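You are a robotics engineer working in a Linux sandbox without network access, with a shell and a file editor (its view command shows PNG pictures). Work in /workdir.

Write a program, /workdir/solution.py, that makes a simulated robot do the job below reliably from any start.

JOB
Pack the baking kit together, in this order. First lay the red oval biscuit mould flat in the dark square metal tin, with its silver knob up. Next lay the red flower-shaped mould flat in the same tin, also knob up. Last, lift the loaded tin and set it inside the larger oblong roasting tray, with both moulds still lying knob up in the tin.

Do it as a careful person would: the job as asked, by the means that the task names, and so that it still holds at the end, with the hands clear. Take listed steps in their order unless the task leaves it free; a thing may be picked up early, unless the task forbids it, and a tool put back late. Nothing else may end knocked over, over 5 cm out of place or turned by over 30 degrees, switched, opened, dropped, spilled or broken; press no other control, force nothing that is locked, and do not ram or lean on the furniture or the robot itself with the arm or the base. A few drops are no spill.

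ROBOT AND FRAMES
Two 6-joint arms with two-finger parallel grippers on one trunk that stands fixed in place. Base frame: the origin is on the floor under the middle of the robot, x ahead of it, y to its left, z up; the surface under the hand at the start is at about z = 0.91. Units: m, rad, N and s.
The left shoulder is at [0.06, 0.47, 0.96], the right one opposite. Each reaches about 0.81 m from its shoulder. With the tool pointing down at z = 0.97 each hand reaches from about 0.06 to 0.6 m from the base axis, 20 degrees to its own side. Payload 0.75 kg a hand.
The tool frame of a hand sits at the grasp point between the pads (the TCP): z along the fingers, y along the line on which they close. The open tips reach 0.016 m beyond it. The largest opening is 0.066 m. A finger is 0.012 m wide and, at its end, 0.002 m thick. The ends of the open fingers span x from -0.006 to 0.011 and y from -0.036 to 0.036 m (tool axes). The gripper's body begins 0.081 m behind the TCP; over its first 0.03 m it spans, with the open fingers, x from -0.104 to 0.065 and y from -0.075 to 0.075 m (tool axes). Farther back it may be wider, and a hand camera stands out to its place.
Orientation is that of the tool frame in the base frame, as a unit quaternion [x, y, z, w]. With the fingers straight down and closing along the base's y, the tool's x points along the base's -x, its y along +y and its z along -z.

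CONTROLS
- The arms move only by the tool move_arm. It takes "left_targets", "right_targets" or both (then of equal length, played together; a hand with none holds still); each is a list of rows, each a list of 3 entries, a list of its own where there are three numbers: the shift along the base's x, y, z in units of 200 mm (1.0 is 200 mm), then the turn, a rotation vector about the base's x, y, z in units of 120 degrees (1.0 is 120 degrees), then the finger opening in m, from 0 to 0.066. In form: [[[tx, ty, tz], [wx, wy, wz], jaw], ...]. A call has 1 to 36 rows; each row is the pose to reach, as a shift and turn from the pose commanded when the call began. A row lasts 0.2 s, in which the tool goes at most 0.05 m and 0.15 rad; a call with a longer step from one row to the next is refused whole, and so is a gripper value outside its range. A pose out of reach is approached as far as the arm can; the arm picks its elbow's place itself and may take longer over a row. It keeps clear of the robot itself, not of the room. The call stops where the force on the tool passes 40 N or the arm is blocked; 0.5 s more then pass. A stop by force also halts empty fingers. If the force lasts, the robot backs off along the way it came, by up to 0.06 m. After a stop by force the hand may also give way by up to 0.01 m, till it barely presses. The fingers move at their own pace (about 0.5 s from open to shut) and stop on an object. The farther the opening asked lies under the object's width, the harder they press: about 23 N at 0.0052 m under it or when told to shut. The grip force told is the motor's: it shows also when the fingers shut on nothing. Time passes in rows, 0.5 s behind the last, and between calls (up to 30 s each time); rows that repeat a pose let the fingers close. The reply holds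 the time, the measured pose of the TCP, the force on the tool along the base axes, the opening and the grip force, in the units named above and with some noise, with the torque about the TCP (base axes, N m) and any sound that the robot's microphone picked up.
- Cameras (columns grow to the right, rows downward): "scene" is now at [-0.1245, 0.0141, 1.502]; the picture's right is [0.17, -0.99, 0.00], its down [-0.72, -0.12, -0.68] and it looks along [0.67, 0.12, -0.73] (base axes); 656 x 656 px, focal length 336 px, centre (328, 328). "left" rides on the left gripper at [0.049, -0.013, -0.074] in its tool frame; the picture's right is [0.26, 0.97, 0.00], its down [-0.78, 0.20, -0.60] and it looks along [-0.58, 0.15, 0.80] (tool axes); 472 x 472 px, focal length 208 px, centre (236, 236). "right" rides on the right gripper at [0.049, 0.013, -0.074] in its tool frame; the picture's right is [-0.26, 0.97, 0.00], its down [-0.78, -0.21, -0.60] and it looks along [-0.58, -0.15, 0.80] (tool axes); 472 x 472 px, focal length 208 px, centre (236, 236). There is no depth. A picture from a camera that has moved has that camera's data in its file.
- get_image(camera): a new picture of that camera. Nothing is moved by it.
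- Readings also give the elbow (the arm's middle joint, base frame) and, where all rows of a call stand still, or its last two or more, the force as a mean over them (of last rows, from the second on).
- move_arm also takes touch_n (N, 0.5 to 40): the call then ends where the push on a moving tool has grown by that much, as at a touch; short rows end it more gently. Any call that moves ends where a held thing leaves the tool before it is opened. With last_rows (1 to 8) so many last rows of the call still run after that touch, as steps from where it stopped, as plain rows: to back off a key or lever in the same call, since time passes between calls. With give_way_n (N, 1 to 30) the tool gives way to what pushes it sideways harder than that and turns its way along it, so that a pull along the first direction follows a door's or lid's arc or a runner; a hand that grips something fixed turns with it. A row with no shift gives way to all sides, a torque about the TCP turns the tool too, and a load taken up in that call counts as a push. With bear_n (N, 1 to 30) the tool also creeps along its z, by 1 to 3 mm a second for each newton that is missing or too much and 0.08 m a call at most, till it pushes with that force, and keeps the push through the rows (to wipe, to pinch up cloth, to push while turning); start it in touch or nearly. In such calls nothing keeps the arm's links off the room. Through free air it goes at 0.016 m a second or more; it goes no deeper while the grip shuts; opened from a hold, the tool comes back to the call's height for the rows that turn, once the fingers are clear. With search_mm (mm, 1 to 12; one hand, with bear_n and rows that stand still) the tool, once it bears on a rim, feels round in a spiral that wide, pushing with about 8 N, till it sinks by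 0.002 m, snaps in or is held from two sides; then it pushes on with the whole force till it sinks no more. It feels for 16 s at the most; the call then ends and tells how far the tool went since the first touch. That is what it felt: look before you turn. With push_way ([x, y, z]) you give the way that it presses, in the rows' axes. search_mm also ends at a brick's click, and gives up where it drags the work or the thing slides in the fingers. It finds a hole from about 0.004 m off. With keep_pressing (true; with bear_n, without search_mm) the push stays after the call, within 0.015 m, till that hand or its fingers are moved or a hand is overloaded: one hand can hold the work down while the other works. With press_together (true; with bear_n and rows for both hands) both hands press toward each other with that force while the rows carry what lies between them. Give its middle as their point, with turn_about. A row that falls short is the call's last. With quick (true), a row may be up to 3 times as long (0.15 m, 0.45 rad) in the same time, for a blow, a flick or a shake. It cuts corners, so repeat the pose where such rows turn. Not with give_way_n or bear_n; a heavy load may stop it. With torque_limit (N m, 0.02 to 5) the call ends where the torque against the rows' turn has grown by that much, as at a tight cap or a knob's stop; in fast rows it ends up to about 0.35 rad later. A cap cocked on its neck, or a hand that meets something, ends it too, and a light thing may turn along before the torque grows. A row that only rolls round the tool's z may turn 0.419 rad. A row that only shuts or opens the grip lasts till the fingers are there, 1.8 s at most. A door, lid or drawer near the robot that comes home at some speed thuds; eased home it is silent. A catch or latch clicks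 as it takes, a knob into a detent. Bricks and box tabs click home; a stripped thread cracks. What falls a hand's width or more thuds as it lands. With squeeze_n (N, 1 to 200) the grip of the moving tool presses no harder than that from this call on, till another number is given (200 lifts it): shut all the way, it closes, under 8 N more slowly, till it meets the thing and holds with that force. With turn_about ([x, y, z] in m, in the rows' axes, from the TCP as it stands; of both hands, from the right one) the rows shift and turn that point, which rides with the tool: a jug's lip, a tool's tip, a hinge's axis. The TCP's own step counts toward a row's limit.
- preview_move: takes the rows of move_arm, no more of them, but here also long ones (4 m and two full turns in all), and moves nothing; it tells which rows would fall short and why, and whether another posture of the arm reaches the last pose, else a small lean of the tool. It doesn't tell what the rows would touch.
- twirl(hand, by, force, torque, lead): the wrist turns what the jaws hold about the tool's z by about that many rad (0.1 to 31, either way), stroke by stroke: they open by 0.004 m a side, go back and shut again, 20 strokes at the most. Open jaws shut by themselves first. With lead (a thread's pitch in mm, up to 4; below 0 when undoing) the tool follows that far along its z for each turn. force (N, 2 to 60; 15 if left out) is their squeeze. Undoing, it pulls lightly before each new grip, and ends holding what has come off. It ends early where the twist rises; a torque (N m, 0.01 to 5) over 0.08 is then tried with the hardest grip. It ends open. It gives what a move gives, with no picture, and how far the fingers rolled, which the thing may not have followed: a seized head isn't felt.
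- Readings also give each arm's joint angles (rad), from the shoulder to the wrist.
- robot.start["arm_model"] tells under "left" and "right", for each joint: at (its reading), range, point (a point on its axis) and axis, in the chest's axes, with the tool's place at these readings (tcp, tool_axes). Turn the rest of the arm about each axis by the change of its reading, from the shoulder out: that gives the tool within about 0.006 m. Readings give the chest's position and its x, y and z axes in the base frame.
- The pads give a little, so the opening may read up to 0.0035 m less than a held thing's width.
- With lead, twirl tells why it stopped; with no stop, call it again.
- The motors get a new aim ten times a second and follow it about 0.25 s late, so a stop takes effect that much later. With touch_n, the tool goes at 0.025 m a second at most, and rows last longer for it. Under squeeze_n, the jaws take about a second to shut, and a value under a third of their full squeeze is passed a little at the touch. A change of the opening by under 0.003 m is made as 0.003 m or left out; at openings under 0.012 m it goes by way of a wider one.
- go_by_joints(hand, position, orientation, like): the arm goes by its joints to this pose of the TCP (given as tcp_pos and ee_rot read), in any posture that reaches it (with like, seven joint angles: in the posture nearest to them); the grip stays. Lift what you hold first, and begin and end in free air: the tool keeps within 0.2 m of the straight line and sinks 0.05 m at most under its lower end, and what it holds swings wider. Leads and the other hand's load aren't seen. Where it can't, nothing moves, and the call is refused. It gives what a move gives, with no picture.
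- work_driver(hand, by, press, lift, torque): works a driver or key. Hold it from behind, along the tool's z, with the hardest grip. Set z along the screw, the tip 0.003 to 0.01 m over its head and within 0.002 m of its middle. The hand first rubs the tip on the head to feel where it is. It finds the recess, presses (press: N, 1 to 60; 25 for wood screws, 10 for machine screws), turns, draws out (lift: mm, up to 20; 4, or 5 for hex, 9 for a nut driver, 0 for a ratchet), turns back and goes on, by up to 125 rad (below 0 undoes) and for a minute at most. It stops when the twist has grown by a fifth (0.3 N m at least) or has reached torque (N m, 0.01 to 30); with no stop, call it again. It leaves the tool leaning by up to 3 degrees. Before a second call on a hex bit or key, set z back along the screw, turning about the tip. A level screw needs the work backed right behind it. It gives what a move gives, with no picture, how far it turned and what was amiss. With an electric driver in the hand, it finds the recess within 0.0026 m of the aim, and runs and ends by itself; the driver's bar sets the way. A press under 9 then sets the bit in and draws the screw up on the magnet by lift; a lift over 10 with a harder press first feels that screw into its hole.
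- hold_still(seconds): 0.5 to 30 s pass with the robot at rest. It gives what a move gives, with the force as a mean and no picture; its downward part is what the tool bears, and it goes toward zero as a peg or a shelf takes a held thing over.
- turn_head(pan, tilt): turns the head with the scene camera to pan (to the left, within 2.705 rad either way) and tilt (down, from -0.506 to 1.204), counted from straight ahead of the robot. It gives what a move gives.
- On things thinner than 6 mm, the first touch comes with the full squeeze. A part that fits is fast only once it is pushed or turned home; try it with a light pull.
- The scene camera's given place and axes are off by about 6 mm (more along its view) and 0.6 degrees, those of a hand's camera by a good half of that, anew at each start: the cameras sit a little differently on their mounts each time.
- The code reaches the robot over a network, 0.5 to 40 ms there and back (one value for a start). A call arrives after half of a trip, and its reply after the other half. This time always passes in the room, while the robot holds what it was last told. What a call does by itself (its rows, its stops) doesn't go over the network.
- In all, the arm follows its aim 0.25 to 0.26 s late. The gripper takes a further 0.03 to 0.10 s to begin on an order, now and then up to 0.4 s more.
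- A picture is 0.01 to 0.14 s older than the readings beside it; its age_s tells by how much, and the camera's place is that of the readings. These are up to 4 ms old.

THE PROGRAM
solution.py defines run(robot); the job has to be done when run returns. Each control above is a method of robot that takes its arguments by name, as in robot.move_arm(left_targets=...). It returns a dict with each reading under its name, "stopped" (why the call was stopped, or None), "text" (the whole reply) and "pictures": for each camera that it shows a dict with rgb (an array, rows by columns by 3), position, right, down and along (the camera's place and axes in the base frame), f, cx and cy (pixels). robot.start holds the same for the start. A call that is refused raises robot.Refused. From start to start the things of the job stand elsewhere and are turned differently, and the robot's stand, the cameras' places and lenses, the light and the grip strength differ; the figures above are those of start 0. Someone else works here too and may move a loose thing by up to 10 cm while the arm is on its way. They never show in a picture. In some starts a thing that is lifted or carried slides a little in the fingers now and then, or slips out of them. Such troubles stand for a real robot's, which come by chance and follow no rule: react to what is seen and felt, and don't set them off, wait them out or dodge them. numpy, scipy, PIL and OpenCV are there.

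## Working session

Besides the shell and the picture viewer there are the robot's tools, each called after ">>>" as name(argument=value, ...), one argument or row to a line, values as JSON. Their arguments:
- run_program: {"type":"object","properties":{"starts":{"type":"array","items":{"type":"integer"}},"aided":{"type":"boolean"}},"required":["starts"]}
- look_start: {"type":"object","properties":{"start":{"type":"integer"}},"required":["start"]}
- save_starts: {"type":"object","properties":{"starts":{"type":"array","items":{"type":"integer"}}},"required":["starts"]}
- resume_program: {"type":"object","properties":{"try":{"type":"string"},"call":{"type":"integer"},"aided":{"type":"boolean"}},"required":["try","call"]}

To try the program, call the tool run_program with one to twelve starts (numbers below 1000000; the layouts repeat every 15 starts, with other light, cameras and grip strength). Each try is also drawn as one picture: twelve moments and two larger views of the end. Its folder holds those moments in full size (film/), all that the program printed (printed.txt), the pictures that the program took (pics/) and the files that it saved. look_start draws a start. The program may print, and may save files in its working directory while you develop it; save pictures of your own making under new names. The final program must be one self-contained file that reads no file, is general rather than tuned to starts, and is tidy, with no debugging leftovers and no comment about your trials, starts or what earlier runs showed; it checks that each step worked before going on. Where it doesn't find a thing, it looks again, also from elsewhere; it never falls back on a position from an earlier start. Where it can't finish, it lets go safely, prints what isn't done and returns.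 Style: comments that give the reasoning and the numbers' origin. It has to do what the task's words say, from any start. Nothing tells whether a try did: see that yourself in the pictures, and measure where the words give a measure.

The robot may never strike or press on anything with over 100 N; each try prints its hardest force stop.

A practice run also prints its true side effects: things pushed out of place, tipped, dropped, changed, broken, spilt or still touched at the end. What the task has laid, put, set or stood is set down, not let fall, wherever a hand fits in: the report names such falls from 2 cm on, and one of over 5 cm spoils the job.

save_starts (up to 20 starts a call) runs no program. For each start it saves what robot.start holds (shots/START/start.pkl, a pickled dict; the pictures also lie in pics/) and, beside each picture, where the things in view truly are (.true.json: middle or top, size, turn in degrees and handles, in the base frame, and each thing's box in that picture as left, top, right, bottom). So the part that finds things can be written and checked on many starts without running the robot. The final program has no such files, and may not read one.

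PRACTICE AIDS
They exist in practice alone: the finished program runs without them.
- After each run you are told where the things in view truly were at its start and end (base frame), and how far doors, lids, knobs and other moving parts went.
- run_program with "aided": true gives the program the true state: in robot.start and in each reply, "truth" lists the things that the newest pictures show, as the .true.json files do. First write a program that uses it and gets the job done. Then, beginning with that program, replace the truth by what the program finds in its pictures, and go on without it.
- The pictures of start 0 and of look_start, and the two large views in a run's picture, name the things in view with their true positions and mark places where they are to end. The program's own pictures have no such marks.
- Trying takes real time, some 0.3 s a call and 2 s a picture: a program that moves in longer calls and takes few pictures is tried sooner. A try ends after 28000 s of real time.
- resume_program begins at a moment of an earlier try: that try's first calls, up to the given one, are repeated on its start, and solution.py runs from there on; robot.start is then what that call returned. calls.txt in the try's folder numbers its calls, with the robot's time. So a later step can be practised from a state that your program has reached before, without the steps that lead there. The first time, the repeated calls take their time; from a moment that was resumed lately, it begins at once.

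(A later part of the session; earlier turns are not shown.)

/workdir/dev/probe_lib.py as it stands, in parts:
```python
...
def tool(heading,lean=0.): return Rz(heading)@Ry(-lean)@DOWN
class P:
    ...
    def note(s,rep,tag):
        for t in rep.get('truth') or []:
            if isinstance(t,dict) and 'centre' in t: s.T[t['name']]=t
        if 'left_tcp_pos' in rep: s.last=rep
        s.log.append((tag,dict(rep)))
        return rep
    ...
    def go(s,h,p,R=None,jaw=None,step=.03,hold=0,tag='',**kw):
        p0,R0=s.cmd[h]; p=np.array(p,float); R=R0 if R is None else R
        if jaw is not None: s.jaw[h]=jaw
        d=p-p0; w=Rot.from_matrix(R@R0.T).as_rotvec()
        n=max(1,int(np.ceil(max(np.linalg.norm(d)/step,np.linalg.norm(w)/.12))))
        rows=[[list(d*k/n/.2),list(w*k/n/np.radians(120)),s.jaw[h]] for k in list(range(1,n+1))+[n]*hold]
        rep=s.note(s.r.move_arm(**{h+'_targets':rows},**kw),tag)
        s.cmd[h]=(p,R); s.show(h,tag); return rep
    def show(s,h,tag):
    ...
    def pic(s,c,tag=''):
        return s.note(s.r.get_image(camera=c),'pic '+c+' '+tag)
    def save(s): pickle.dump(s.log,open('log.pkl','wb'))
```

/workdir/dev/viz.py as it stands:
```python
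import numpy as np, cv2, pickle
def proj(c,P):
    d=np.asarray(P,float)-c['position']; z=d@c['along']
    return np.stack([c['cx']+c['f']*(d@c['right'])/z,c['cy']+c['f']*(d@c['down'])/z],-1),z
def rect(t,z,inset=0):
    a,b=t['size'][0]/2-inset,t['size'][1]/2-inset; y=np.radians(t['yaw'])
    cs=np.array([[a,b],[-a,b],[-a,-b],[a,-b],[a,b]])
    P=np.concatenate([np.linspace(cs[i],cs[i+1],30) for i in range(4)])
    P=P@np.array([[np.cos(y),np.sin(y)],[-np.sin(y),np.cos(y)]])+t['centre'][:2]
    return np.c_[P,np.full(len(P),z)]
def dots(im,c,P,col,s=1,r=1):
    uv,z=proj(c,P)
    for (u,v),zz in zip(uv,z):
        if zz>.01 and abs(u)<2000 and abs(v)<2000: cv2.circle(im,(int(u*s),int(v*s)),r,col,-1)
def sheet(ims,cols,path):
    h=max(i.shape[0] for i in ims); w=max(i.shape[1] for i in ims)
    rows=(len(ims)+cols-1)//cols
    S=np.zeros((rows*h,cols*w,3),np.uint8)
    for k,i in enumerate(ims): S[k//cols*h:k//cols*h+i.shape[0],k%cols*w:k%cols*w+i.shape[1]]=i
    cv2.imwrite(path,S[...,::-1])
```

View /tmp/a.png

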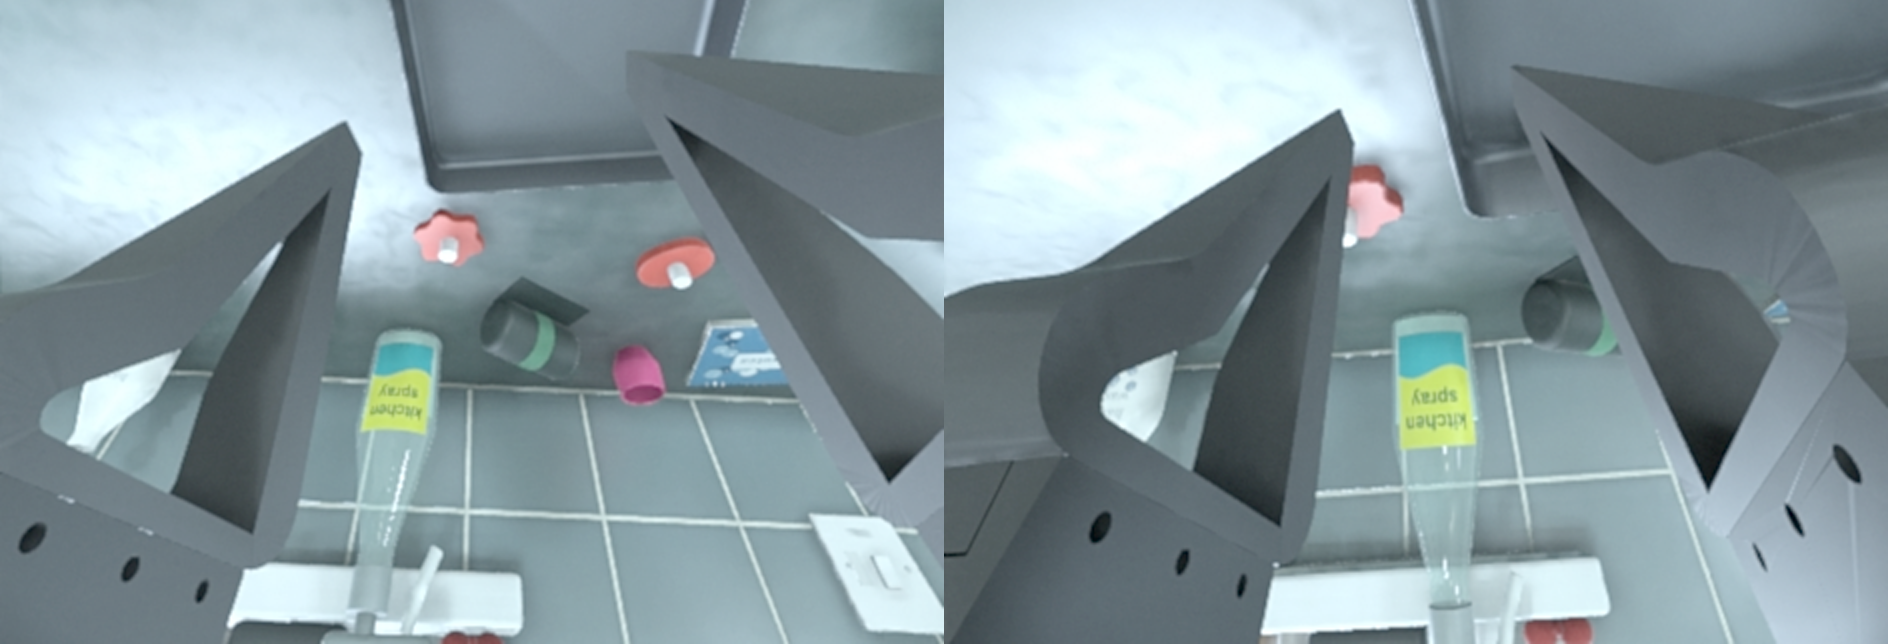

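View /tmp/b.png

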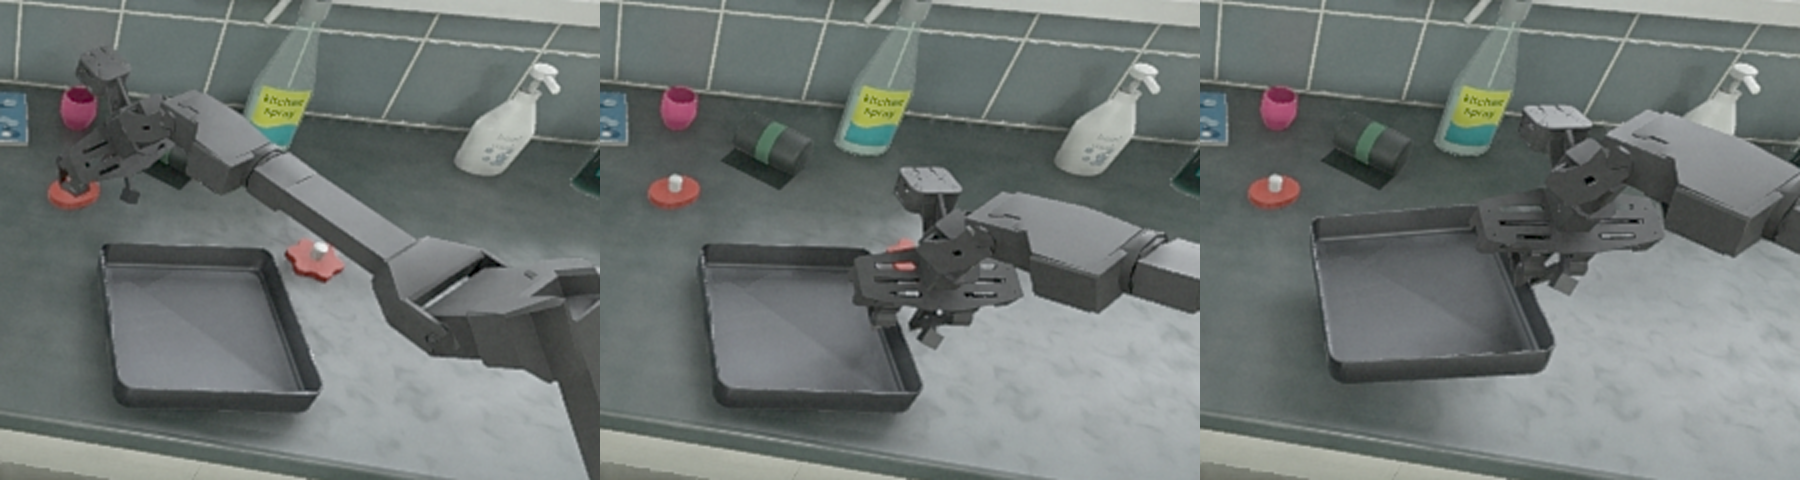

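```bash
cd /workdir; cat > dev/fit_mould_geom.py <<'E'
import sys,json; sys.path.insert(0,'dev')
from viz import *
from scipy.optimize import least_squares
np.set_printoptions(precision=4,suppress=True,linewidth=200)
L=pickle.load(open('runs/002_start0/log.pkl','rb'))
C=[rep['pictures']['right'] for tag,rep in L if 'right' in rep['pictures']]
def contour(c,P):
    im=c['rgb'].astype(float); red=im[...,0]-np.maximum(im[...,1],im[...,2])
    m=(red>25).astype(np.uint8); cs,_=cv2.findContours(m,cv2.RETR_LIST,cv2.CHAIN_APPROX_NONE)
    uv,z=proj(c,P); pts=np.concatenate([k[:,0] for k in cs if len(k)>30])+.5
    pts=pts[(np.linalg.norm(pts-uv,axis=1)<.05*c['f']/z)&(pts[:,1]>2)]
    return (pts[:,:1]-c['cx'])/c['f']*c['right']+(pts[:,1:]-c['cy'])/c['f']*c['down']+c['along']
for name,ks,P,yaw in (('flower',[4,5],np.array([.561,-.224,.91]),77),('oval',[6,7],np.array([.58,-.007,.91]),123)):
    Ps=[P,np.array([.508,-.304,.91]) if name=='flower' else P]
    rays=[contour(C[k],p+[0,0,.01]) for k,p in zip(ks,Ps)]
    def res(x):
        out=[]
        for i,k in enumerate(ks):
            o=C[k]['position']-Ps[i]-x[5+4*i:8+4*i]; d=rays[i]
            at=lambda zs:o[:2]+((zs[:,None]-o[2])/d[:,2])[...,None]*d[:,:2]
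            q=at(np.linspace(0,x[0],12)); r=np.linalg.norm(q,axis=-1); a=np.arctan2(q[...,1],q[...,0])-np.radians(yaw)-x[8+4*i]
            R=x[3]+x[4]*np.cos(6*a) if name=='flower' else 1/np.hypot(np.cos(a)/x[3],np.sin(a)/x[4])
            kn=np.linalg.norm(at(np.linspace(x[0],x[1],20)),axis=-1).min(0)-x[2]
            out.append(np.maximum((r-R).min(0),-kn))
        out.append([((x[3]+x[4]-.034) if name=='flower' else x[3]-.035)*30])
        return np.concatenate(out)
    x0=np.r_[.011,.03,.008,([.03,.004] if name=='flower' else [.035,.025]),np.zeros(8)]
    r=least_squares(res,x0,loss='soft_l1',f_scale=.001,x_scale=.01)
    print(name,r.x,np.std(r.fun))
for k,(v,u) in ((5,(60,100)),(7,(140,200)),(4,(284,343)),(1,(268,214))):print(C[k]['rgb'][v,u])
E
python3 dev/fit_mould_geom.py
cat > dev/fit_finger.py <<'E'
import sys,json; sys.path.insert(0,'dev')
from viz import *
from scipy.optimize import least_squares
from scipy.spatial.transform import Rotation as Rot
from scipy.ndimage import map_coordinates
np.set_printoptions(precision=4,suppress=True,linewidth=200)
def cam(h,x):
    s=1 if h=='right' else -1
    al=np.array([-.5764,-.1522*s,.8029]); ri=np.array([-.2555*s,.9668,0]); dn=np.cross(al,ri)
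    Q=Rot.from_rotvec(x[3:6]).as_matrix()
    return dict(position=np.array([.0486,.0128*s,-.0739])+x[:3],right=Q@ri,down=Q@dn,along=Q@al,f=207.8,cx=236,cy=236)
def lines(g,gap):
    t=np.linspace(.006,.036,16)
    out=[]
    for s in (1,-1):
        out.append((np.c_[-.006+g[0]*t*1.3,s*(gap/2+g[4]+0*t),.016-t*1.3],s))
        out.append((np.c_[.006+g[1]*t,s*(gap/2+g[3]+g[2]*t),.016-t],-s))
    return out
data=[]
for s in range(20):
    d=pickle.load(open(f'shots/{s}/start.pkl','rb'))
    for j,h in enumerate(('right','left')): data.append((2*s+j,h,d[h+'_finger_gap'],d['pictures'][h]['rgb']))
L=pickle.load(open('runs/002_start0/log.pkl','rb'))
C=[rep['pictures']['right'] for tag,rep in L if 'right' in rep['pictures']]
data+=[(0,'right',.0661,C[7]['rgb']),(0,'right',.04,C[8]['rgb']),(0,'right',.04,C[9]['rgb'])]
tones=[cv2.GaussianBlur(np.log(d[3].mean(2)+5),(0,0),1.) for d in data]
g=np.array([0,.25,.3,.002,0]); X=np.zeros((40,6))
def pn(c,g,gap):
    U=[];N=[]
    for P,s in lines(g,gap):
        uv,_=proj(c,P); t=uv[-1]-uv[0]; t/=np.linalg.norm(t); U.append(uv); N.append(np.tile(s*np.array([-t[1],t[0]]),(len(uv),1)))
    return np.concatenate(U),np.concatenate(N)
for rng in (25,15,8,4,2):
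    obs=[]
    for (i,h,gap,_),T in zip(data,tones):
        U,N=pn(cam(h,X[i]),g,gap); o=np.arange(-rng,rng+.01,.25)
        Q=U[:,None]+o[:,None]*N[:,None]-.5
        pr=np.gradient(map_coordinates(T,[Q[...,1],Q[...,0]],order=3,mode='nearest'),axis=1)*4
        obs.append((U+o[pr.argmax(1)][:,None]*N,N,np.minimum(1,pr.max(1)/.1)))
    def res(v):
        g=v[:5];X=v[5:].reshape(-1,6)
        r=[((pn(cam(h,X[i]),g,gap)[0]-E)*N).sum(1)*w for (i,h,gap,_),(E,N,w) in zip(data,obs)]
        r=np.concatenate(r); k=rng/5; r=np.sign(r)*k*np.sqrt(np.log1p((r/k)**2))
        return np.r_[r,(X/[.003,.003,.003,.005,.005,.005]).ravel()]
    r=least_squares(res,np.r_[g,X.ravel()],x_scale='jac',max_nfev=6); g=r.x[:5];X=r.x[5:].reshape(-1,6)
    print(rng,g,np.std(r.fun),X.mean(0),X.std(0))
ims=[]
for i,h,gap,rgb in data[:5]+data[-3:]:
    im=rgb.copy()
    for P,s in lines(g,gap): dots(im,cam(h,X[i]),P,(255,255,0))
    dots(im,cam(h,X[i]),[[x,s*gap/2,.016] for x in(-.006,.006) for s in (1,-1)],(255,0,0))
    ims.append(im[140:400])
sheet(ims,4,'/tmp/a.png'); np.save('dev/X.npy',X)
E
time python3 dev/fit_finger.py
```

```text
flower [ 0.0119  0.0282  0.0096  0.0296  0.0042  0.0021  0.0061  0.     -0.019  -0.0164  0.0173  0.0247 -0.1362] 0.0026433045688204716
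oval [ 0.0131  0.0264  0.0081  0.035   0.024  -0.0012  0.0058  0.0024 -0.0319 -0.002   0.004   0.002  -0.0467] 0.0005579639769852006
[237 144 151]
[163  75  72]
[158  63 108]
[244 157 165]
25 [-0.1765  0.2372  0.3387  0.0016  0.0038] 3.421441719476911 [-0.0022 -0.0007  0.0021 -0.0015 -0.0008 -0.0002] [0.0036 0.0032 0.0072 0.0077 0.0066 0.0157]
15 [-0.1837  0.2333  0.3531 -0.0017  0.0035] 1.7253398705431313 [-0.0028 -0.0006  0.0006  0.0016 -0.0006 -0.0009] [0.0034 0.0033 0.0061 0.009  0.0047 0.0141]
8 [-0.1873  0.2348  0.3515 -0.0015  0.0039] 0.9254310272163037 [-0.0024 -0.0007 -0.0003  0.0024 -0.0006 -0.0031] [0.0035 0.0031 0.0061 0.0082 0.0026 0.0113]
4 [-0.1941  0.239   0.338  -0.002   0.004 ] 0.6501078075993485 [-0.0023 -0.0007 -0.0009  0.0023 -0.0007 -0.0028] [0.0035 0.0028 0.006  0.0059 0.0018 0.007 ]
2 [-0.2068  0.2607  0.2802 -0.0019  0.0042] 0.4827292892435196 [-0.0023 -0.0007 -0.0008  0.001  -0.0007 -0.0008] [0.0034 0.0026 0.0057 0.0022 0.0012 0.0024]
real	0m51.264s
user	0m56.899s
sys	0m0.303s
```

View /tmp/a.png

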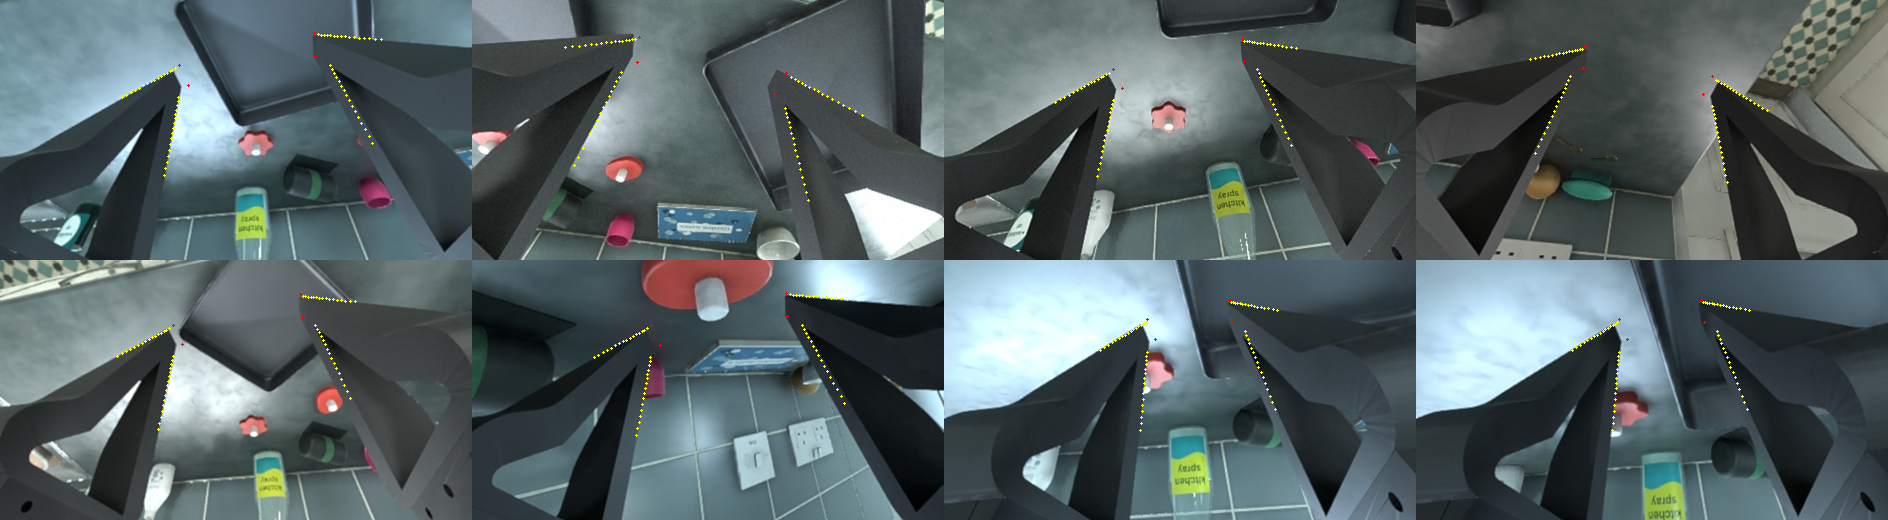

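```bash
cd /workdir; cat > dev/fit_finger2.py <<'E'
exec(open('dev/fit_finger.py').read().split('def lines')[0])
obs={'top':[(-1,.0661,173,210.5),(-1,.04,198,205),(1,.0661,313.5,175),(1,.04,284,182.5)],
'low':[(-1,.0661,180.5,226.5),(-1,.04,205,221.5),(1,.0661,314,196.5)],
'apex':[(-1,.0661,164.5,245),(-1,.04,193.5,239),(1,.0661,333.5,208),(1,.04,299,216.5)],
'bot':[(-1,.0661,126.5,416.5),(-1,.04,168.5,413),(1,.0661,444.5,392),(1,.04,382,396)],
's1':[(-1,.0661,16.5,418.5),(-1,.04,78,413.5)],'s3':[(-1,.0661,101.5,445),(-1,.04,149,442.5)]}
def res(v):
    c=cam('right',v[:6]); r=list(v[:6]/[.003,.003,.003,.005,.005,.005]); P=v[6:].reshape(-1,3)
    for p,o in zip(P,obs.values()):
        for s,g,u,w in o: r+=list(proj(c,[p[0],s*(g/2+p[1]),p[2]])[0]-[u,w])
    r+=[(P[0,0]+P[1,0])/.0002,(P[0,2]+P[1,2]-.032)/.0005,P[0,1]/.0005]
    return r
r=least_squares(res,np.zeros(24),x_scale=.01); print(r.x.reshape(-1,3),np.round(r.fun,1))
data=[]
for s in range(20):
    d=pickle.load(open(f'shots/{s}/start.pkl','rb')); print(d['right_finger_gap'],d['left_finger_gap'],end=' | ')
E
python3 dev/fit_finger2.py
```

```text
[[-0.0031 -0.0033  0.0016]
 [ 0.0027 -0.0006  0.0015]
 [ 0.0049  0.0004  0.0162]
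 [-0.0049  0.0003  0.0157]
 [-0.0016  0.0022 -0.0024]
 [-0.0203  0.0072 -0.0557]
 [ 0.0086  0.0082 -0.062 ]
 [-0.0157  0.0083 -0.062 ]] [-1.  -1.1  0.5  0.5 -0.1  0.3 -0.3 -0.4 -0.1 -1.   0.   0.8 -0.4  0.6  0.5  0.3  0.1 -0.2  0.4 -0.2  0.3  0.1 -0.6 -0.  -0.   0.5 -0.2 -0.5  0.   0.   0.1  0.2  0.1 -0.6 -0.1  0.4  0.   0.1 -0.
 -0.1  0.   0.1 -0.  -0.1  0.  -0.   0.8]
0.0661 0.0661 | 0.0659 0.0659 | 0.066 0.066 | 0.0659 0.0659 | 0.0659 0.0659 | 0.066 0.066 | 0.066 0.066 | 0.066 0.066 | 0.066 0.066 | 0.066 0.066 | 0.066 0.066 | 0.066 0.066 | 0.066 0.066 | 0.0659 0.0659 | 0.0659 0.0659 | 0.066 0.066 | 0.0661 0.0661 | 0.066 0.066 | 0.0659 0.0659 | 0.066 0.066 | 
```

```bash
cd /workdir; python3 - <<'E'
s=open('dev/fit_finger.py').read()
s=s.replace("np.c_[-.006+g[0]*t*1.3,s*(gap/2+g[4]+0*t),.016-t*1.3]","np.c_[g[0]+g[1]*t*1.5,s*(gap/2+g[2]+g[3]*t*1.5),.016-t*1.5]")
s=s.replace("np.c_[.006+g[1]*t,s*(gap/2+g[3]+g[2]*t),.016-t]","np.c_[g[4]+g[5]*t,s*(gap/2+g[6]+g[7]*t),.016-t]").replace('linspace(.006,.036,16)','linspace(.002,.036,16)')
s=s.replace("g=np.array([0,.25,.3,.002,0])","g=np.array([-.0049,-.3,.0003,.1,.0049,.15,.001,.4])").replace('v[:5]','v[:8]').replace('v[5:]','v[8:]').replace('x[:5]','x[:8]').replace('x[5:]','x[8:]')
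s=s.replace("for rng in (25,15,8,4,2):","""
X[0]=[-.0031,-.0033,.0016,.0027,-.0006,.0015]
man=[(2,.0661,180.5,226.5),(2,.0661,148.5,405),(3,.0661,173,210.5),(3,.0661,33,289),(0,.0661,314,196.5),(0,.0661,410,360),(1,.0661,313.5,175),(1,.0661,471,188),(3,.04,198,205),(3,.04,75,281),(1,.04,284,182.5),(1,.04,425,203),(2,.04,205,221.5),(2,.04,185,400)]
def r0(g):
    r=[]
    for l,gap,u,v in man:
        U,N=pn(cam('right',X[0]),g,gap); r.append((U[16*l]-[u,v])@N[16*l])
    return r
r=least_squares(r0,g,x_scale='jac'); g=r.x; print(g,r.fun)
rs=np.random.default_rng(0)
for (i,h,gap,_),T in list(zip(data,tones))[1:40]:
    best=np.zeros(6)
    for sd,n,k in((.004,1500,4),(.0015,300,2.5),(.0005,200,1.5)):
        c=best+np.c_[rs.normal(0,sd,(n,3)),np.zeros((n,3))]; sc=[]
        for x in c:
            U,N=pn(cam(h,x),g,gap); a=U+k*N-.5;b=U-k*N-.5
            sc.append(np.tanh((map_coordinates(T,a.T[::-1],order=1,mode='nearest')-map_coordinates(T,b.T[::-1],order=1,mode='nearest'))/.25).mean())
        best=c[np.argmax(sc)]
    X[i]=best
for rng in (5,3,2):""")
s+="print(np.round(X[:,:3]*1e3,1).T)\n"
open('dev/fit_finger3.py','w').write(s)
E
python3 dev/fit_finger3.py
```

```text
[-0.0029 -0.4586 -0.0007  0.1542  0.0033  0.2139  0.0052  0.4286] [ 0.01    0.2624 -0.1365 -0.7643 -0.0353  0.4612 -0.7543  0.1206  0.7758  1.0048  0.1783 -0.3179 -0.021  -0.7888]
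5 [-0.0041 -0.3758  0.0026  0.106   0.008   0.2091  0.0009  0.4155] 0.5840090975208989 [ 0.     -0.0005  0.0007  0.0004  0.     -0.0018] [0.0024 0.0031 0.0045 0.0027 0.002  0.0083]
3 [-0.002  -0.3731  0.0016  0.1052  0.0089  0.2105 -0.0028  0.4141] 0.4128460045022919 [ 0.     -0.0004 -0.0001  0.0004 -0.     -0.0011] [0.0023 0.0029 0.0044 0.0018 0.0013 0.005 ]
2 [-0.0017 -0.3668  0.0015  0.1017  0.0093  0.2122 -0.0041  0.4103] 0.3356290896890294 [ 0.     -0.0004 -0.      0.0003 -0.     -0.0005] [0.0024 0.0028 0.0043 0.0015 0.0008 0.0031]
[[-0.1  0.1  1.4  5.2  0.8  4.3  4.4 -2.8 -0.1  0.  -0.4 -3.  -1.6  0.5  2.8  0.7 -2.6 -0.2  0.4  1.7 -2.2  0.7  1.5 -2.5  0.5 -2.6 -3.3 -4.6  4.5 -2.9  1.7  0.5 -0.3 -2.6  0.6  1.   2.7 -2.1  1.1
  -3. ]
 [-4.8  1.4  1.1  0.5 -0.5 -1.8  1.   0.6  1.4  4.5 -0.9 -6.7 -3.9 -1.  -5.   5.4  0.9  3.4 -5.1 -5.1 -1.6  2.1 -3.4  0.6  2.   0.7 -0.8  0.5 -2.6 -1.  -2.5  0.5  2.2  3.7  2.3 -4.5  1.3 -1.4 -2.1
   1.9]
 [-0.2 -2.7 -0.3  0.6 -2.8 -9.8 -6.   0.4 -2.2  3.2  1.5  3.9  3.9  1.4 -1.6  6.7  1.1  1.6 -0.  -5.9  4.9  0.5 -4.6  3.7  6.3  3.1 -3.2  8.1 -5.  -2.7 -3.3 -8.7  0.8  2.5 -0.7 -1.7 -4.2 10.5  2.1
  -2.8]]
```

View /tmp/a.png

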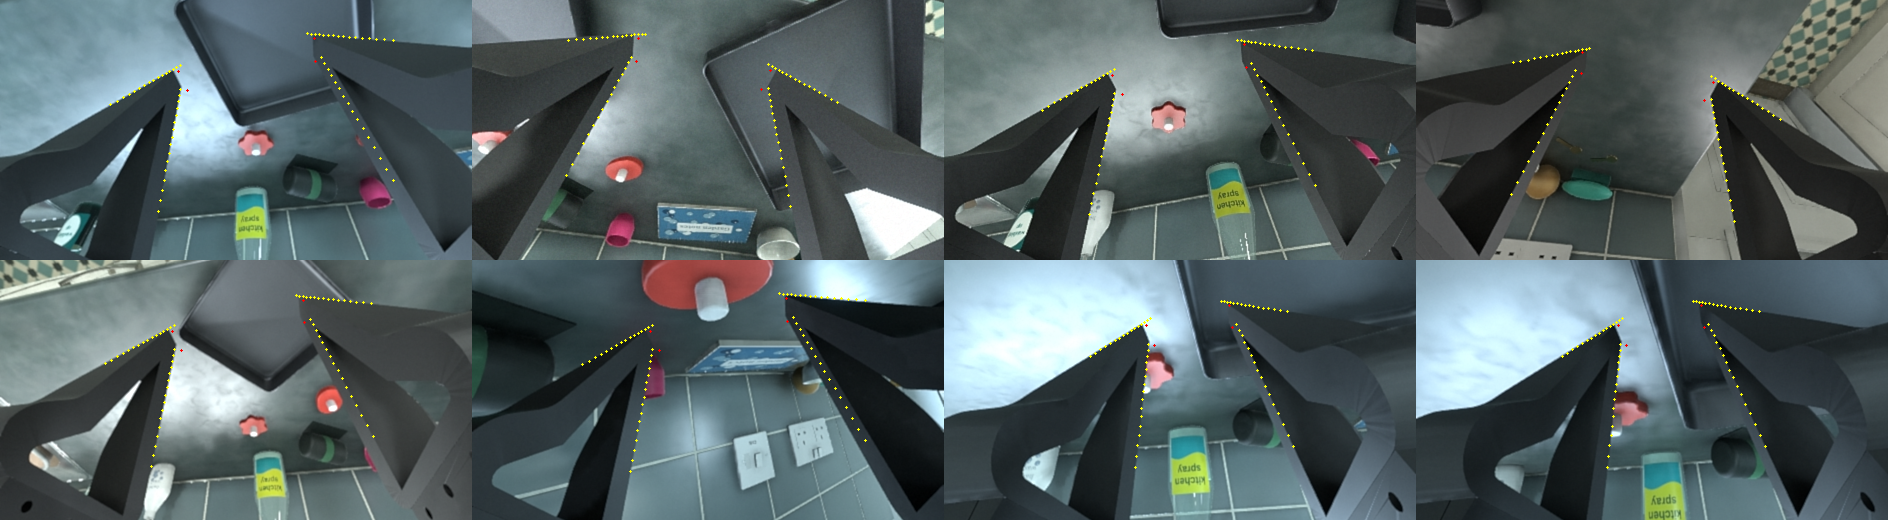

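```bash
cd /workdir; cat dev/probe_lib.py | sed 's/s.cmd\[h\]=(p,R); s.show(h,tag)/s.cmd[h]=(p,R)/' > solution.py; cat >> solution.py <<'E'
def run(robot):
    s=P(robot)
    SH={'left':np.array([.06,.47]),'right':np.array([.06,-.47])}
    try:
        s.note(robot.turn_head(pan=0.,tilt=.85),'head')
        s.go('left',[.27,.56,1.12],tool(0),tag='parkL')
        s.go('right',[.25,-.62,1.12],tool(0),tag='parkR')
        s.pic('scene')
        for h in SH:
            for jaw in (.066,.04,.015):
                s.go(h,s.cmd[h][0],jaw=jaw,hold=2); s.pic(h,'cal')
        def look(h,name,back,z,lean,jaw=.066):
            c=np.array(s.T[name]['centre'][:2]); d=c-SH[h]; a=np.arctan2(d[1],d[0]); r=min(np.linalg.norm(d)-back,.5+.2*np.sin(lean))
            s.go(h,[*(SH[h]+r*d/np.linalg.norm(d)),z],tool(a,lean),jaw=jaw,hold=2); s.pic(h,name)
        look('left','roasting tray',.08,1.1,0.)
        look('left','roasting tray',.02,1.03,.4)
        s.go('left',[.27,.56,1.12],tool(0),tag='parkL')
        look('right','brownie tray',.05,1.08,0.)
        look('right','flower biscuit mould',.04,1.0,.5,.045)
        look('right','oval biscuit mould',.04,1.0,.55,.045)
        look('right','roasting tray',.08,1.06,.4)
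        s.go('right',[.25,-.62,1.12],tool(0),tag='parkR')
        s.pic('scene')
    finally:
        s.save()
E
```

```text
(no output)
```

>>> run_program(
  starts=[1,2,3,5,8,9,11,13],
  aided=true,
)

```text
start 1: the program ran to its end; ended at 39 s after 31 calls; force stops 0; side effects: none; picture: runs/003_start1/film.png
truly, at the start (base frame, m): oval biscuit mould middle [0.569, -0.071, 0.925], turned 107.0 degrees; brownie tray top [0.324, -0.232, 0.914], turned 170.0 degrees; flower biscuit mould middle [0.553, -0.386, 0.925], turned 163.0 degrees; brownie tray middle [0.324, -0.232, 0.93], turned 170.0 degrees; roasting tray top [0.373, 0.105, 0.914], turned 96.0 degrees; spray trigger middle [0.74, -0.28, 1.123], turned to -0.0 degrees (shut 0.0, open 22.0); gate key middle [0.705, 0.386, 0.911], turned -125.0 degrees; kitchen spray bottle middle [0.74, -0.313, 1.044], turned -90.0 degrees; bin liner roll middle [0.676, -0.179, 0.938], turned -122.0 degrees; shed key middle [0.731, 0.459, 0.911], turned -70.0 degrees; small white bowl middle [0.72, 0.298, 0.933], turned -90.0 degrees; roasting tray middle [0.373, 0.105, 0.935], turned 96.0 degrees; dog brush middle [0.8, 0.44, 0.935], turned -96.0 degrees; window top drawer middle [0.452, -0.589, 0.768], slid to 0.0 (shut 0.0, open 0.42); back door socket left switch middle [0.831, 0.373, 1.109], turned to -9.0 degrees (shut -9.0, open 9.0); back door socket right switch middle [0.831, 0.355, 1.109], turned to -9.0 degrees (shut -9.0, open 9.0)
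truly, at the end (base frame, m): oval biscuit mould middle [0.569, -0.071, 0.925], turned 107.0 degrees; brownie tray top [0.324, -0.232, 0.914], turned 170.0 degrees; flower biscuit mould middle [0.553, -0.386, 0.925], turned 163.0 degrees; brownie tray middle [0.324, -0.232, 0.93], turned 170.0 degrees; roasting tray top [0.373, 0.105, 0.914], turned 96.0 degrees; window top drawer middle [0.452, -0.589, 0.768], slid to 0.0 (shut 0.0, open 0.42)
truly, parts that move: spray trigger turns from 0 (shut) to 22 (open) degrees: -0 at the start, -0 to -0 on the way, -0 at the end; window top drawer slides from 0 (shut) to 420 (open) mm: 0 at the start, 0 to 0 on the way, 0 at the end; back door socket left switch turns from -9 (shut) to 9 (open) degrees: -9 at the start, -9 to -9 on the way, -9 at the end; back door socket right switch turns from -9 (shut) to 9 (open) degrees: -9 at the start, -9 to -9 on the way, -9 at the end; soap plunger slides from 0 (shut) to 14 (open) mm: -0 at the start, -0 to -0 on the way, -0 at the end; extractor wall switch turns from -9 (shut) to 9 (open) degrees: -9 at the start, -9 to -9 on the way, -9 at the end

start 2: the program ran to its end; ended at 41 s after 31 calls; force stops 0; side effects: none; picture: runs/003_start2/film.png
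truly, at the start (base frame, m): oval biscuit mould middle [0.598, -0.168, 0.925], turned 179.0 degrees; brownie tray top [0.388, -0.277, 0.914], turned -49.0 degrees; flower biscuit mould middle [0.653, -0.336, 0.925], turned 123.0 degrees; brownie tray middle [0.388, -0.277, 0.93], turned -49.0 degrees; roasting tray top [0.463, 0.165, 0.914], turned 148.0 degrees; roasting tray middle [0.463, 0.165, 0.935], turned 148.0 degrees
truly, at the end (base frame, m): oval biscuit mould middle [0.598, -0.168, 0.925], turned 179.0 degrees; brownie tray top [0.388, -0.277, 0.914], turned -49.0 degrees; flower biscuit mould middle [0.653, -0.336, 0.925], turned 123.0 degrees; brownie tray middle [0.388, -0.277, 0.93], turned -49.0 degrees; roasting tray top [0.463, 0.165, 0.914], turned 148.0 degrees; window top drawer middle [0.502, -0.589, 0.768], slid to 0.0 (shut 0.0, open 0.42)
truly, parts that move: window top drawer slides from 0 (shut) to 420 (open) mm: 0 at the start, 0 to 0 on the way, 0 at the end; extractor wall switch turns from -9 (shut) to 9 (open) degrees: -9 at the start, -9 to -9 on the way, -9 at the end; spray trigger turns from 0 (shut) to 22 (open) degrees: -0 at the start, -0 to -0 on the way, -0 at the end; soap plunger slides from 0 (shut) to 14 (open) mm: -0 at the start, -0 to -0 on the way, -0 at the end

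start 3: the program ran to its end; ended at 42 s after 31 calls; force stops 0; side effects: none; picture: runs/003_start3/film.png
truly, at the start (base frame, m): oval biscuit mould middle [0.552, -0.141, 0.925], turned -3.0 degrees; brownie tray top [0.373, -0.213, 0.914], turned 179.0 degrees; flower biscuit mould middle [0.535, -0.26, 0.925], turned -156.0 degrees; brownie tray middle [0.373, -0.213, 0.93], turned 179.0 degrees; roasting tray top [0.438, 0.081, 0.914], turned -171.0 degrees; roasting tray middle [0.438, 0.081, 0.935], turned -171.0 degrees; bin liner roll middle [0.676, -0.179, 0.938], turned -122.0 degrees; spray trigger middle [0.74, -0.28, 1.123], turned to -0.0 degrees (shut 0.0, open 22.0)
truly, at the end (base frame, m): oval biscuit mould middle [0.552, -0.141, 0.925], turned -3.0 degrees; brownie tray top [0.373, -0.213, 0.914], turned 179.0 degrees; flower biscuit mould middle [0.535, -0.26, 0.925], turned -156.0 degrees; brownie tray middle [0.373, -0.213, 0.93], turned 179.0 degrees; roasting tray top [0.438, 0.081, 0.914], turned -171.0 degrees; window top drawer middle [0.452, -0.589, 0.768], slid to 0.0 (shut 0.0, open 0.42)
truly, parts that move: spray trigger turns from 0 (shut) to 22 (open) degrees: -0 at the start, -0 to -0 on the way, -0 at the end; window top drawer slides from 0 (shut) to 420 (open) mm: 0 at the start, 0 to 0 on the way, 0 at the end; soap plunger slides from 0 (shut) to 14 (open) mm: -0 at the start, -0 to -0 on the way, -0 at the end

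start 5: the program ran to its end; ended at 41 s after 31 calls; force stops 0; side effects: none; picture: runs/003_start5/film.png
truly, at the start (base frame, m): oval biscuit mould middle [0.543, -0.116, 0.925], turned -106.0 degrees; brownie tray top [0.364, -0.268, 0.914], turned 24.0 degrees; flower biscuit mould middle [0.555, -0.224, 0.925], turned 4.0 degrees; brownie tray middle [0.364, -0.268, 0.93], turned 24.0 degrees; roasting tray top [0.421, 0.105, 0.914], turned -90.0 degrees; roasting tray middle [0.421, 0.105, 0.935], turned -90.0 degrees; bin liner roll middle [0.676, -0.229, 0.938], turned -122.0 degrees
truly, at the end (base frame, m): oval biscuit mould middle [0.543, -0.116, 0.925], turned -106.0 degrees; brownie tray top [0.364, -0.268, 0.914], turned 24.0 degrees; flower biscuit mould middle [0.555, -0.224, 0.925], turned 4.0 degrees; brownie tray middle [0.364, -0.268, 0.93], turned 24.0 degrees; roasting tray top [0.421, 0.105, 0.914], turned -90.0 degrees; window top drawer middle [0.452, -0.639, 0.768], slid to 0.0 (shut 0.0, open 0.42)
truly, parts that move: window top drawer slides from 0 (shut) to 420 (open) mm: 0 at the start, 0 to 0 on the way, 0 at the end; extractor wall switch turns from -9 (shut) to 9 (open) degrees: -9 at the start, -9 to -9 on the way, -9 at the end; spray trigger turns from 0 (shut) to 22 (open) degrees: -0 at the start, -0 to -0 on the way, -0 at the end

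start 8: the program crashed; ended at 13 s after 16 calls; force stops 0; side effects: none; picture: runs/003_start8/film.png
truly, at the start (base frame, m): oval biscuit mould middle [0.558, -0.259, 0.925], turned 69.0 degrees; brownie tray top [0.376, -0.302, 0.914], turned -70.0 degrees; flower biscuit mould middle [0.564, -0.405, 0.925], turned -34.0 degrees; brownie tray middle [0.376, -0.302, 0.93], turned -70.0 degrees; roasting tray top [0.35, 0.047, 0.914], turned -178.0 degrees; spray trigger middle [0.74, -0.33, 1.123], turned to -0.0 degrees (shut 0.0, open 22.0); kitchen spray bottle middle [0.74, -0.363, 1.044], turned -90.0 degrees; bin liner roll middle [0.676, -0.229, 0.938], turned -122.0 degrees
truly, at the end (base frame, m): oval biscuit mould middle [0.558, -0.259, 0.925], turned 69.0 degrees; brownie tray top [0.376, -0.302, 0.914], turned -70.0 degrees; flower biscuit mould middle [0.564, -0.405, 0.925], turned -34.0 degrees; brownie tray middle [0.376, -0.302, 0.93], turned -70.0 degrees; roasting tray top [0.35, 0.047, 0.914], turned -178.0 degrees; window top drawer middle [0.452, -0.639, 0.768], slid to 0.0 (shut 0.0, open 0.42)
truly, parts that move: spray trigger turns from 0 (shut) to 22 (open) degrees: -0 at the start, -0 to -0 on the way, -0 at the end; window top drawer slides from 0 (shut) to 420 (open) mm: 0 at the start, 0 to 0 on the way, 0 at the end
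Traceback (most recent call last):
  File "solution.py", line 48, in run
    look('left','roasting tray',.08,1.1,0.)
    ~~~~^^^^^^^^^^^^^^^^^^^^^^^^^^^^^^^^^^^
  File "solution.py", line 46, in look
    c=np.array(s.T[name]['centre'][:2]); d=c-SH[h]; a=np.arctan2(d[1],d[0]); r=min(np.linalg.norm(d)-back,.5+.2*np.sin(lean))
               ~~~^^^^^^
KeyError: 'roasting tray'

start 9: the program ran to its end; ended at 39 s after 31 calls; force stops 0; side effects: none; picture: runs/003_start9/film.png
truly, at the start (base frame, m): oval biscuit mould middle [0.553, -0.147, 0.925], turned 112.0 degrees; brownie tray top [0.38, -0.265, 0.914], turned 86.0 degrees; flower biscuit mould middle [0.547, -0.297, 0.925], turned 86.0 degrees; brownie tray middle [0.38, -0.265, 0.93], turned 86.0 degrees; roasting tray top [0.373, 0.178, 0.914], turned -92.0 degrees; roasting tray middle [0.373, 0.178, 0.935], turned -92.0 degrees; spray trigger middle [0.74, -0.28, 1.123], turned to -0.0 degrees (shut 0.0, open 22.0); kitchen spray bottle middle [0.74, -0.313, 1.044], turned -90.0 degrees; bin liner roll middle [0.676, -0.179, 0.938], turned -122.0 degrees; window top drawer middle [0.452, -0.589, 0.768], slid to 0.0 (shut 0.0, open 0.42)
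truly, at the end (base frame, m): oval biscuit mould middle [0.553, -0.147, 0.925], turned 112.0 degrees; brownie tray top [0.38, -0.265, 0.914], turned 86.0 degrees; flower biscuit mould middle [0.547, -0.297, 0.925], turned 86.0 degrees; brownie tray middle [0.38, -0.265, 0.93], turned 86.0 degrees; roasting tray top [0.373, 0.178, 0.914], turned -92.0 degrees; window top drawer middle [0.452, -0.589, 0.768], slid to 0.0 (shut 0.0, open 0.42)
truly, parts that move: spray trigger turns from 0 (shut) to 22 (open) degrees: -0 at the start, -0 to -0 on the way, -0 at the end; window top drawer slides from 0 (shut) to 420 (open) mm: 0 at the start, 0 to 0 on the way, 0 at the end; soap plunger slides from 0 (shut) to 14 (open) mm: -0 at the start, -0 to -0 on the way, -0 at the end

start 11: the program ran to its end; ended at 43 s after 31 calls; force stops 0; side effects: none; picture: runs/003_start11/film.png
truly, at the start (base frame, m): oval biscuit mould middle [0.521, -0.095, 0.925], turned -159.0 degrees; brownie tray top [0.328, -0.188, 0.914], turned -158.0 degrees; flower biscuit mould middle [0.513, -0.407, 0.925], turned 28.0 degrees; brownie tray middle [0.328, -0.188, 0.93], turned -158.0 degrees; roasting tray top [0.394, 0.162, 0.914], turned 109.0 degrees; roasting tray middle [0.394, 0.162, 0.935], turned 109.0 degrees
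truly, at the end (base frame, m): oval biscuit mould middle [0.521, -0.095, 0.925], turned -159.0 degrees; brownie tray top [0.328, -0.188, 0.914], turned -158.0 degrees; flower biscuit mould middle [0.61, -0.388, 0.925], turned 18.0 degrees; brownie tray middle [0.328, -0.188, 0.93], turned -158.0 degrees; roasting tray top [0.394, 0.162, 0.914], turned 109.0 degrees; window top drawer middle [0.452, -0.639, 0.768], slid to 0.0 (shut 0.0, open 0.42)
truly, parts that move: window top drawer slides from 0 (shut) to 420 (open) mm: 0 at the start, 0 to 0 on the way, 0 at the end; spray trigger turns from 0 (shut) to 22 (open) degrees: -0 at the start, -0 to -0 on the way, -0 at the end; soap plunger slides from 0 (shut) to 14 (open) mm: -0 at the start, -0 to -0 on the way, -0 at the end; extractor wall switch turns from -9 (shut) to 9 (open) degrees: -9 at the start, -9 to -9 on the way, -9 at the end

start 13: the program ran to its end; ended at 41 s after 31 calls; force stops 0; side effects: none; picture: runs/003_start13/film.png
truly, at the start (base frame, m): oval biscuit mould middle [0.572, 0.017, 0.925], turned -109.0 degrees; brownie tray top [0.43, -0.159, 0.914], turned -172.0 degrees; flower biscuit mould middle [0.592, -0.252, 0.925], turned -102.0 degrees; brownie tray middle [0.43, -0.159, 0.93], turned -172.0 degrees; roasting tray top [0.33, 0.169, 0.914], turned 91.0 degrees; roasting tray middle [0.33, 0.169, 0.935], turned 91.0 degrees; bin liner roll middle [0.676, -0.129, 0.938], turned -122.0 degrees; spray trigger middle [0.74, -0.23, 1.123], turned to -0.0 degrees (shut 0.0, open 22.0)
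truly, at the end (base frame, m): oval biscuit mould middle [0.572, 0.017, 0.925], turned -109.0 degrees; brownie tray top [0.375, -0.24, 0.914], turned -172.0 degrees; flower biscuit mould middle [0.592, -0.252, 0.925], turned -102.0 degrees; brownie tray middle [0.375, -0.24, 0.93], turned -172.0 degrees; roasting tray top [0.33, 0.169, 0.914], turned 91.0 degrees; window top drawer middle [0.452, -0.539, 0.768], slid to 0.0 (shut 0.0, open 0.42); roasting tray middle [0.33, 0.169, 0.935], turned 91.0 degrees
truly, parts that move: spray trigger turns from 0 (shut) to 22 (open) degrees: -0 at the start, -0 to -0 on the way, -0 at the end; window top drawer slides from 0 (shut) to 420 (open) mm: 0 at the start, 0 to 0 on the way, 0 at the end; soap plunger slides from 0 (shut) to 14 (open) mm: -0 at the start, -0 to -0 on the way, -0 at the end; extractor wall switch turns from -9 (shut) to 9 (open) degrees: -9 at the start, -9 to -9 on the way, -9 at the end
```

```bash
cd /workdir; cat > dev/fit_finger4.py <<'E'
exec(open('dev/fit_finger.py').read().split('def lines')[0])
import glob
t=np.linspace(.08,1,10)[:,None]; t2=np.linspace(.25,.75,4)[:,None]
def lines(g,gap):
    A=np.array([g[0],g[1],.016+g[8]]);B=np.array([g[2],g[3],.016+g[8]]);A2=np.array([g[4],g[5],-.014]);B2=np.array([g[6],g[7],-.014])
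    out=[]
    for s in (1,-1):
        for P,k in ((A+t*(A2-A),-1),(A+t2*(B-A),1),(B+t*(B2-B),1)):
            out.append(((P+[0,gap/2,0])*[1,s,1],s*k))
    return out
def pn(c,g,gap):
    U=[];N=[]
    for P,s in lines(g,gap):
        uv,_=proj(c,P); t=uv[-1]-uv[0]; t/=np.linalg.norm(t); U.append(uv); N.append(np.tile(s*np.array([-t[1],t[0]]),(len(uv),1)))
    return np.concatenate(U),np.concatenate(N)
data=[]
for k,f in enumerate(sorted(glob.glob('runs/003_*/log.pkl'))):
    last=None
    for tag,rep in pickle.load(open(f,'rb')):
        if 'left_tcp_pos' in rep: last=rep
        if tag.endswith('cal'):
            h=tag.split()[1]
            if last[h+'_finger_gap']>.03: data.append((2*k+(h=='left'),h,last[h+'_finger_gap'],rep['pictures'][h]['rgb']))
tones=[cv2.GaussianBlur(np.log(d[3][...,1]+5.),(0,0),1.) for d in data]
g=np.array([.007,.001,-.003,.0003,.015,.008,-.013,.004,0]); X=np.zeros((16,6))
rs=np.random.default_rng(0)
for (i,h,gap,_),T in list(zip(data,tones))[::2]:
    best=np.zeros(6)
    for sd,n,k in((.004,1500,4),(.0015,300,2.5),(.0005,200,1.5)):
        c=best+np.c_[rs.normal(0,sd,(n,3)),np.zeros((n,3))]; sc=[]
        for x in c:
            U,N=pn(cam(h,x),g,gap); a=U+k*N-.5;b=U-k*N-.5
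            sc.append(np.tanh((map_coordinates(T,a.T[::-1],order=1,mode='nearest')-map_coordinates(T,b.T[::-1],order=1,mode='nearest'))/.25).mean())
        best=c[np.argmax(sc)]
    X[i]=best
for rng in (7,5,3,2):
    obs=[]
    for (i,h,gap,_),T in zip(data,tones):
        U,N=pn(cam(h,X[i]),g,gap); o=np.arange(-rng,rng+.01,.1)
        Q=U[:,None]+o[:,None]*N[:,None]-.5
        pr=np.gradient(map_coordinates(T,[Q[...,1],Q[...,0]],order=3,mode='nearest'),axis=1)*10
        obs.append((U+o[pr.argmax(1)][:,None]*N,N,np.clip(pr.max(1)/.1,0,1)))
    def res(v):
        g=v[:9];X=v[9:].reshape(-1,6)
        r=[((pn(cam(h,X[i]),g,gap)[0]-E)*N).sum(1)*w for (i,h,gap,_),(E,N,w) in zip(data,obs)]
        r=np.concatenate(r); k=rng/3; r=np.sign(r)*k*np.sqrt(np.log1p((r/k)**2))
        return np.r_[r,(X/[.003,.003,.003,.005,.005,.005]).ravel(),g[8]/.0005]
    r=least_squares(res,np.r_[g,X.ravel()],x_scale='jac',max_nfev=10); g=r.x[:9];X=r.x[9:].reshape(-1,6)
    print(rng,g,np.std(r.fun),X.mean(0),X.std(0))
print(np.round(X.T*1e3,1))
ims=[]
for i,h,gap,rgb in data[:32:3]:
    im=cv2.resize(rgb,None,fx=2,fy=2)
    for P,s in lines(g,gap): dots(im,cam(h,X[i]),P,(255,255,0),2)
    ims.append(im[300:620,230:720])
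sheet(ims,4,'/tmp/a.png'); np.save('dev/X.npy',X)
E
python3 dev/fit_finger4.py
```

```text
7 [ 0.0081  0.0005 -0.0018  0.0002  0.0149  0.0117 -0.0136  0.0041  0.0001] 1.0421820229556211 [ 0.      0.0004 -0.0002  0.0003  0.      0.0017] [0.0032 0.0018 0.0039 0.0037 0.0011 0.0033]
5 [ 0.0082  0.0005 -0.0019  0.0002  0.0143  0.0138 -0.0131  0.0036  0.0001] 0.8209442301888951 [ 0.      0.0004 -0.0001 -0.0003  0.      0.0021] [0.0031 0.0018 0.0039 0.0031 0.001  0.0036]
3 [ 0.0084  0.0004 -0.0017  0.0002  0.0142  0.0143 -0.0122  0.0031 -0.    ] 0.4843970646930923 [ 0.      0.0003  0.0001 -0.0008  0.0001  0.0018] [0.0031 0.0019 0.0039 0.0031 0.0008 0.0037]
2 [ 0.0085  0.0004 -0.0016  0.0001  0.0142  0.0144 -0.0121  0.003  -0.0001] 0.37296464238673765 [ 0.      0.0003  0.0002 -0.0008  0.0001  0.0015] [0.003  0.0019 0.0039 0.0028 0.0006 0.0037]
[[ 2.1  4.6  2.7 -3.4 -4.5 -1.2  1.6  0.7  5.3 -2.   0.4 -4.8 -4.3  0.9  1.7  0.3]
 [ 3.1  0.2 -1.1  0.1 -1.3  2.1  1.5  1.1  3.  -2.   1.4  1.5  0.4  0.6 -2.5 -4. ]
 [-1.1  4.8 -6.5  7.4  1.5  2.  -4.1  1.9 -6.9 -2.2  0.   3.6  5.4 -1.  -2.2  0.8]
 [ 1.2 -6.9 -0.6 -0.3  0.6 -2.9  1.2 -5.1 -1.6  3.7 -3.9  0.6 -2.6  3.  -1.1  1.8]
 [ 0.   0.1  1.  -0.5 -0.8 -0.  -0.5  1.   0.4  0.9 -0.8 -0.7  0.6  0.2 -0.4  0.7]
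 [-1.3  8.9  1.9 -2.   3.   1.9  0.9  6.   2.6 -4.1  5.6 -1.9  4.4 -4.8  3.9 -0.1]]
```

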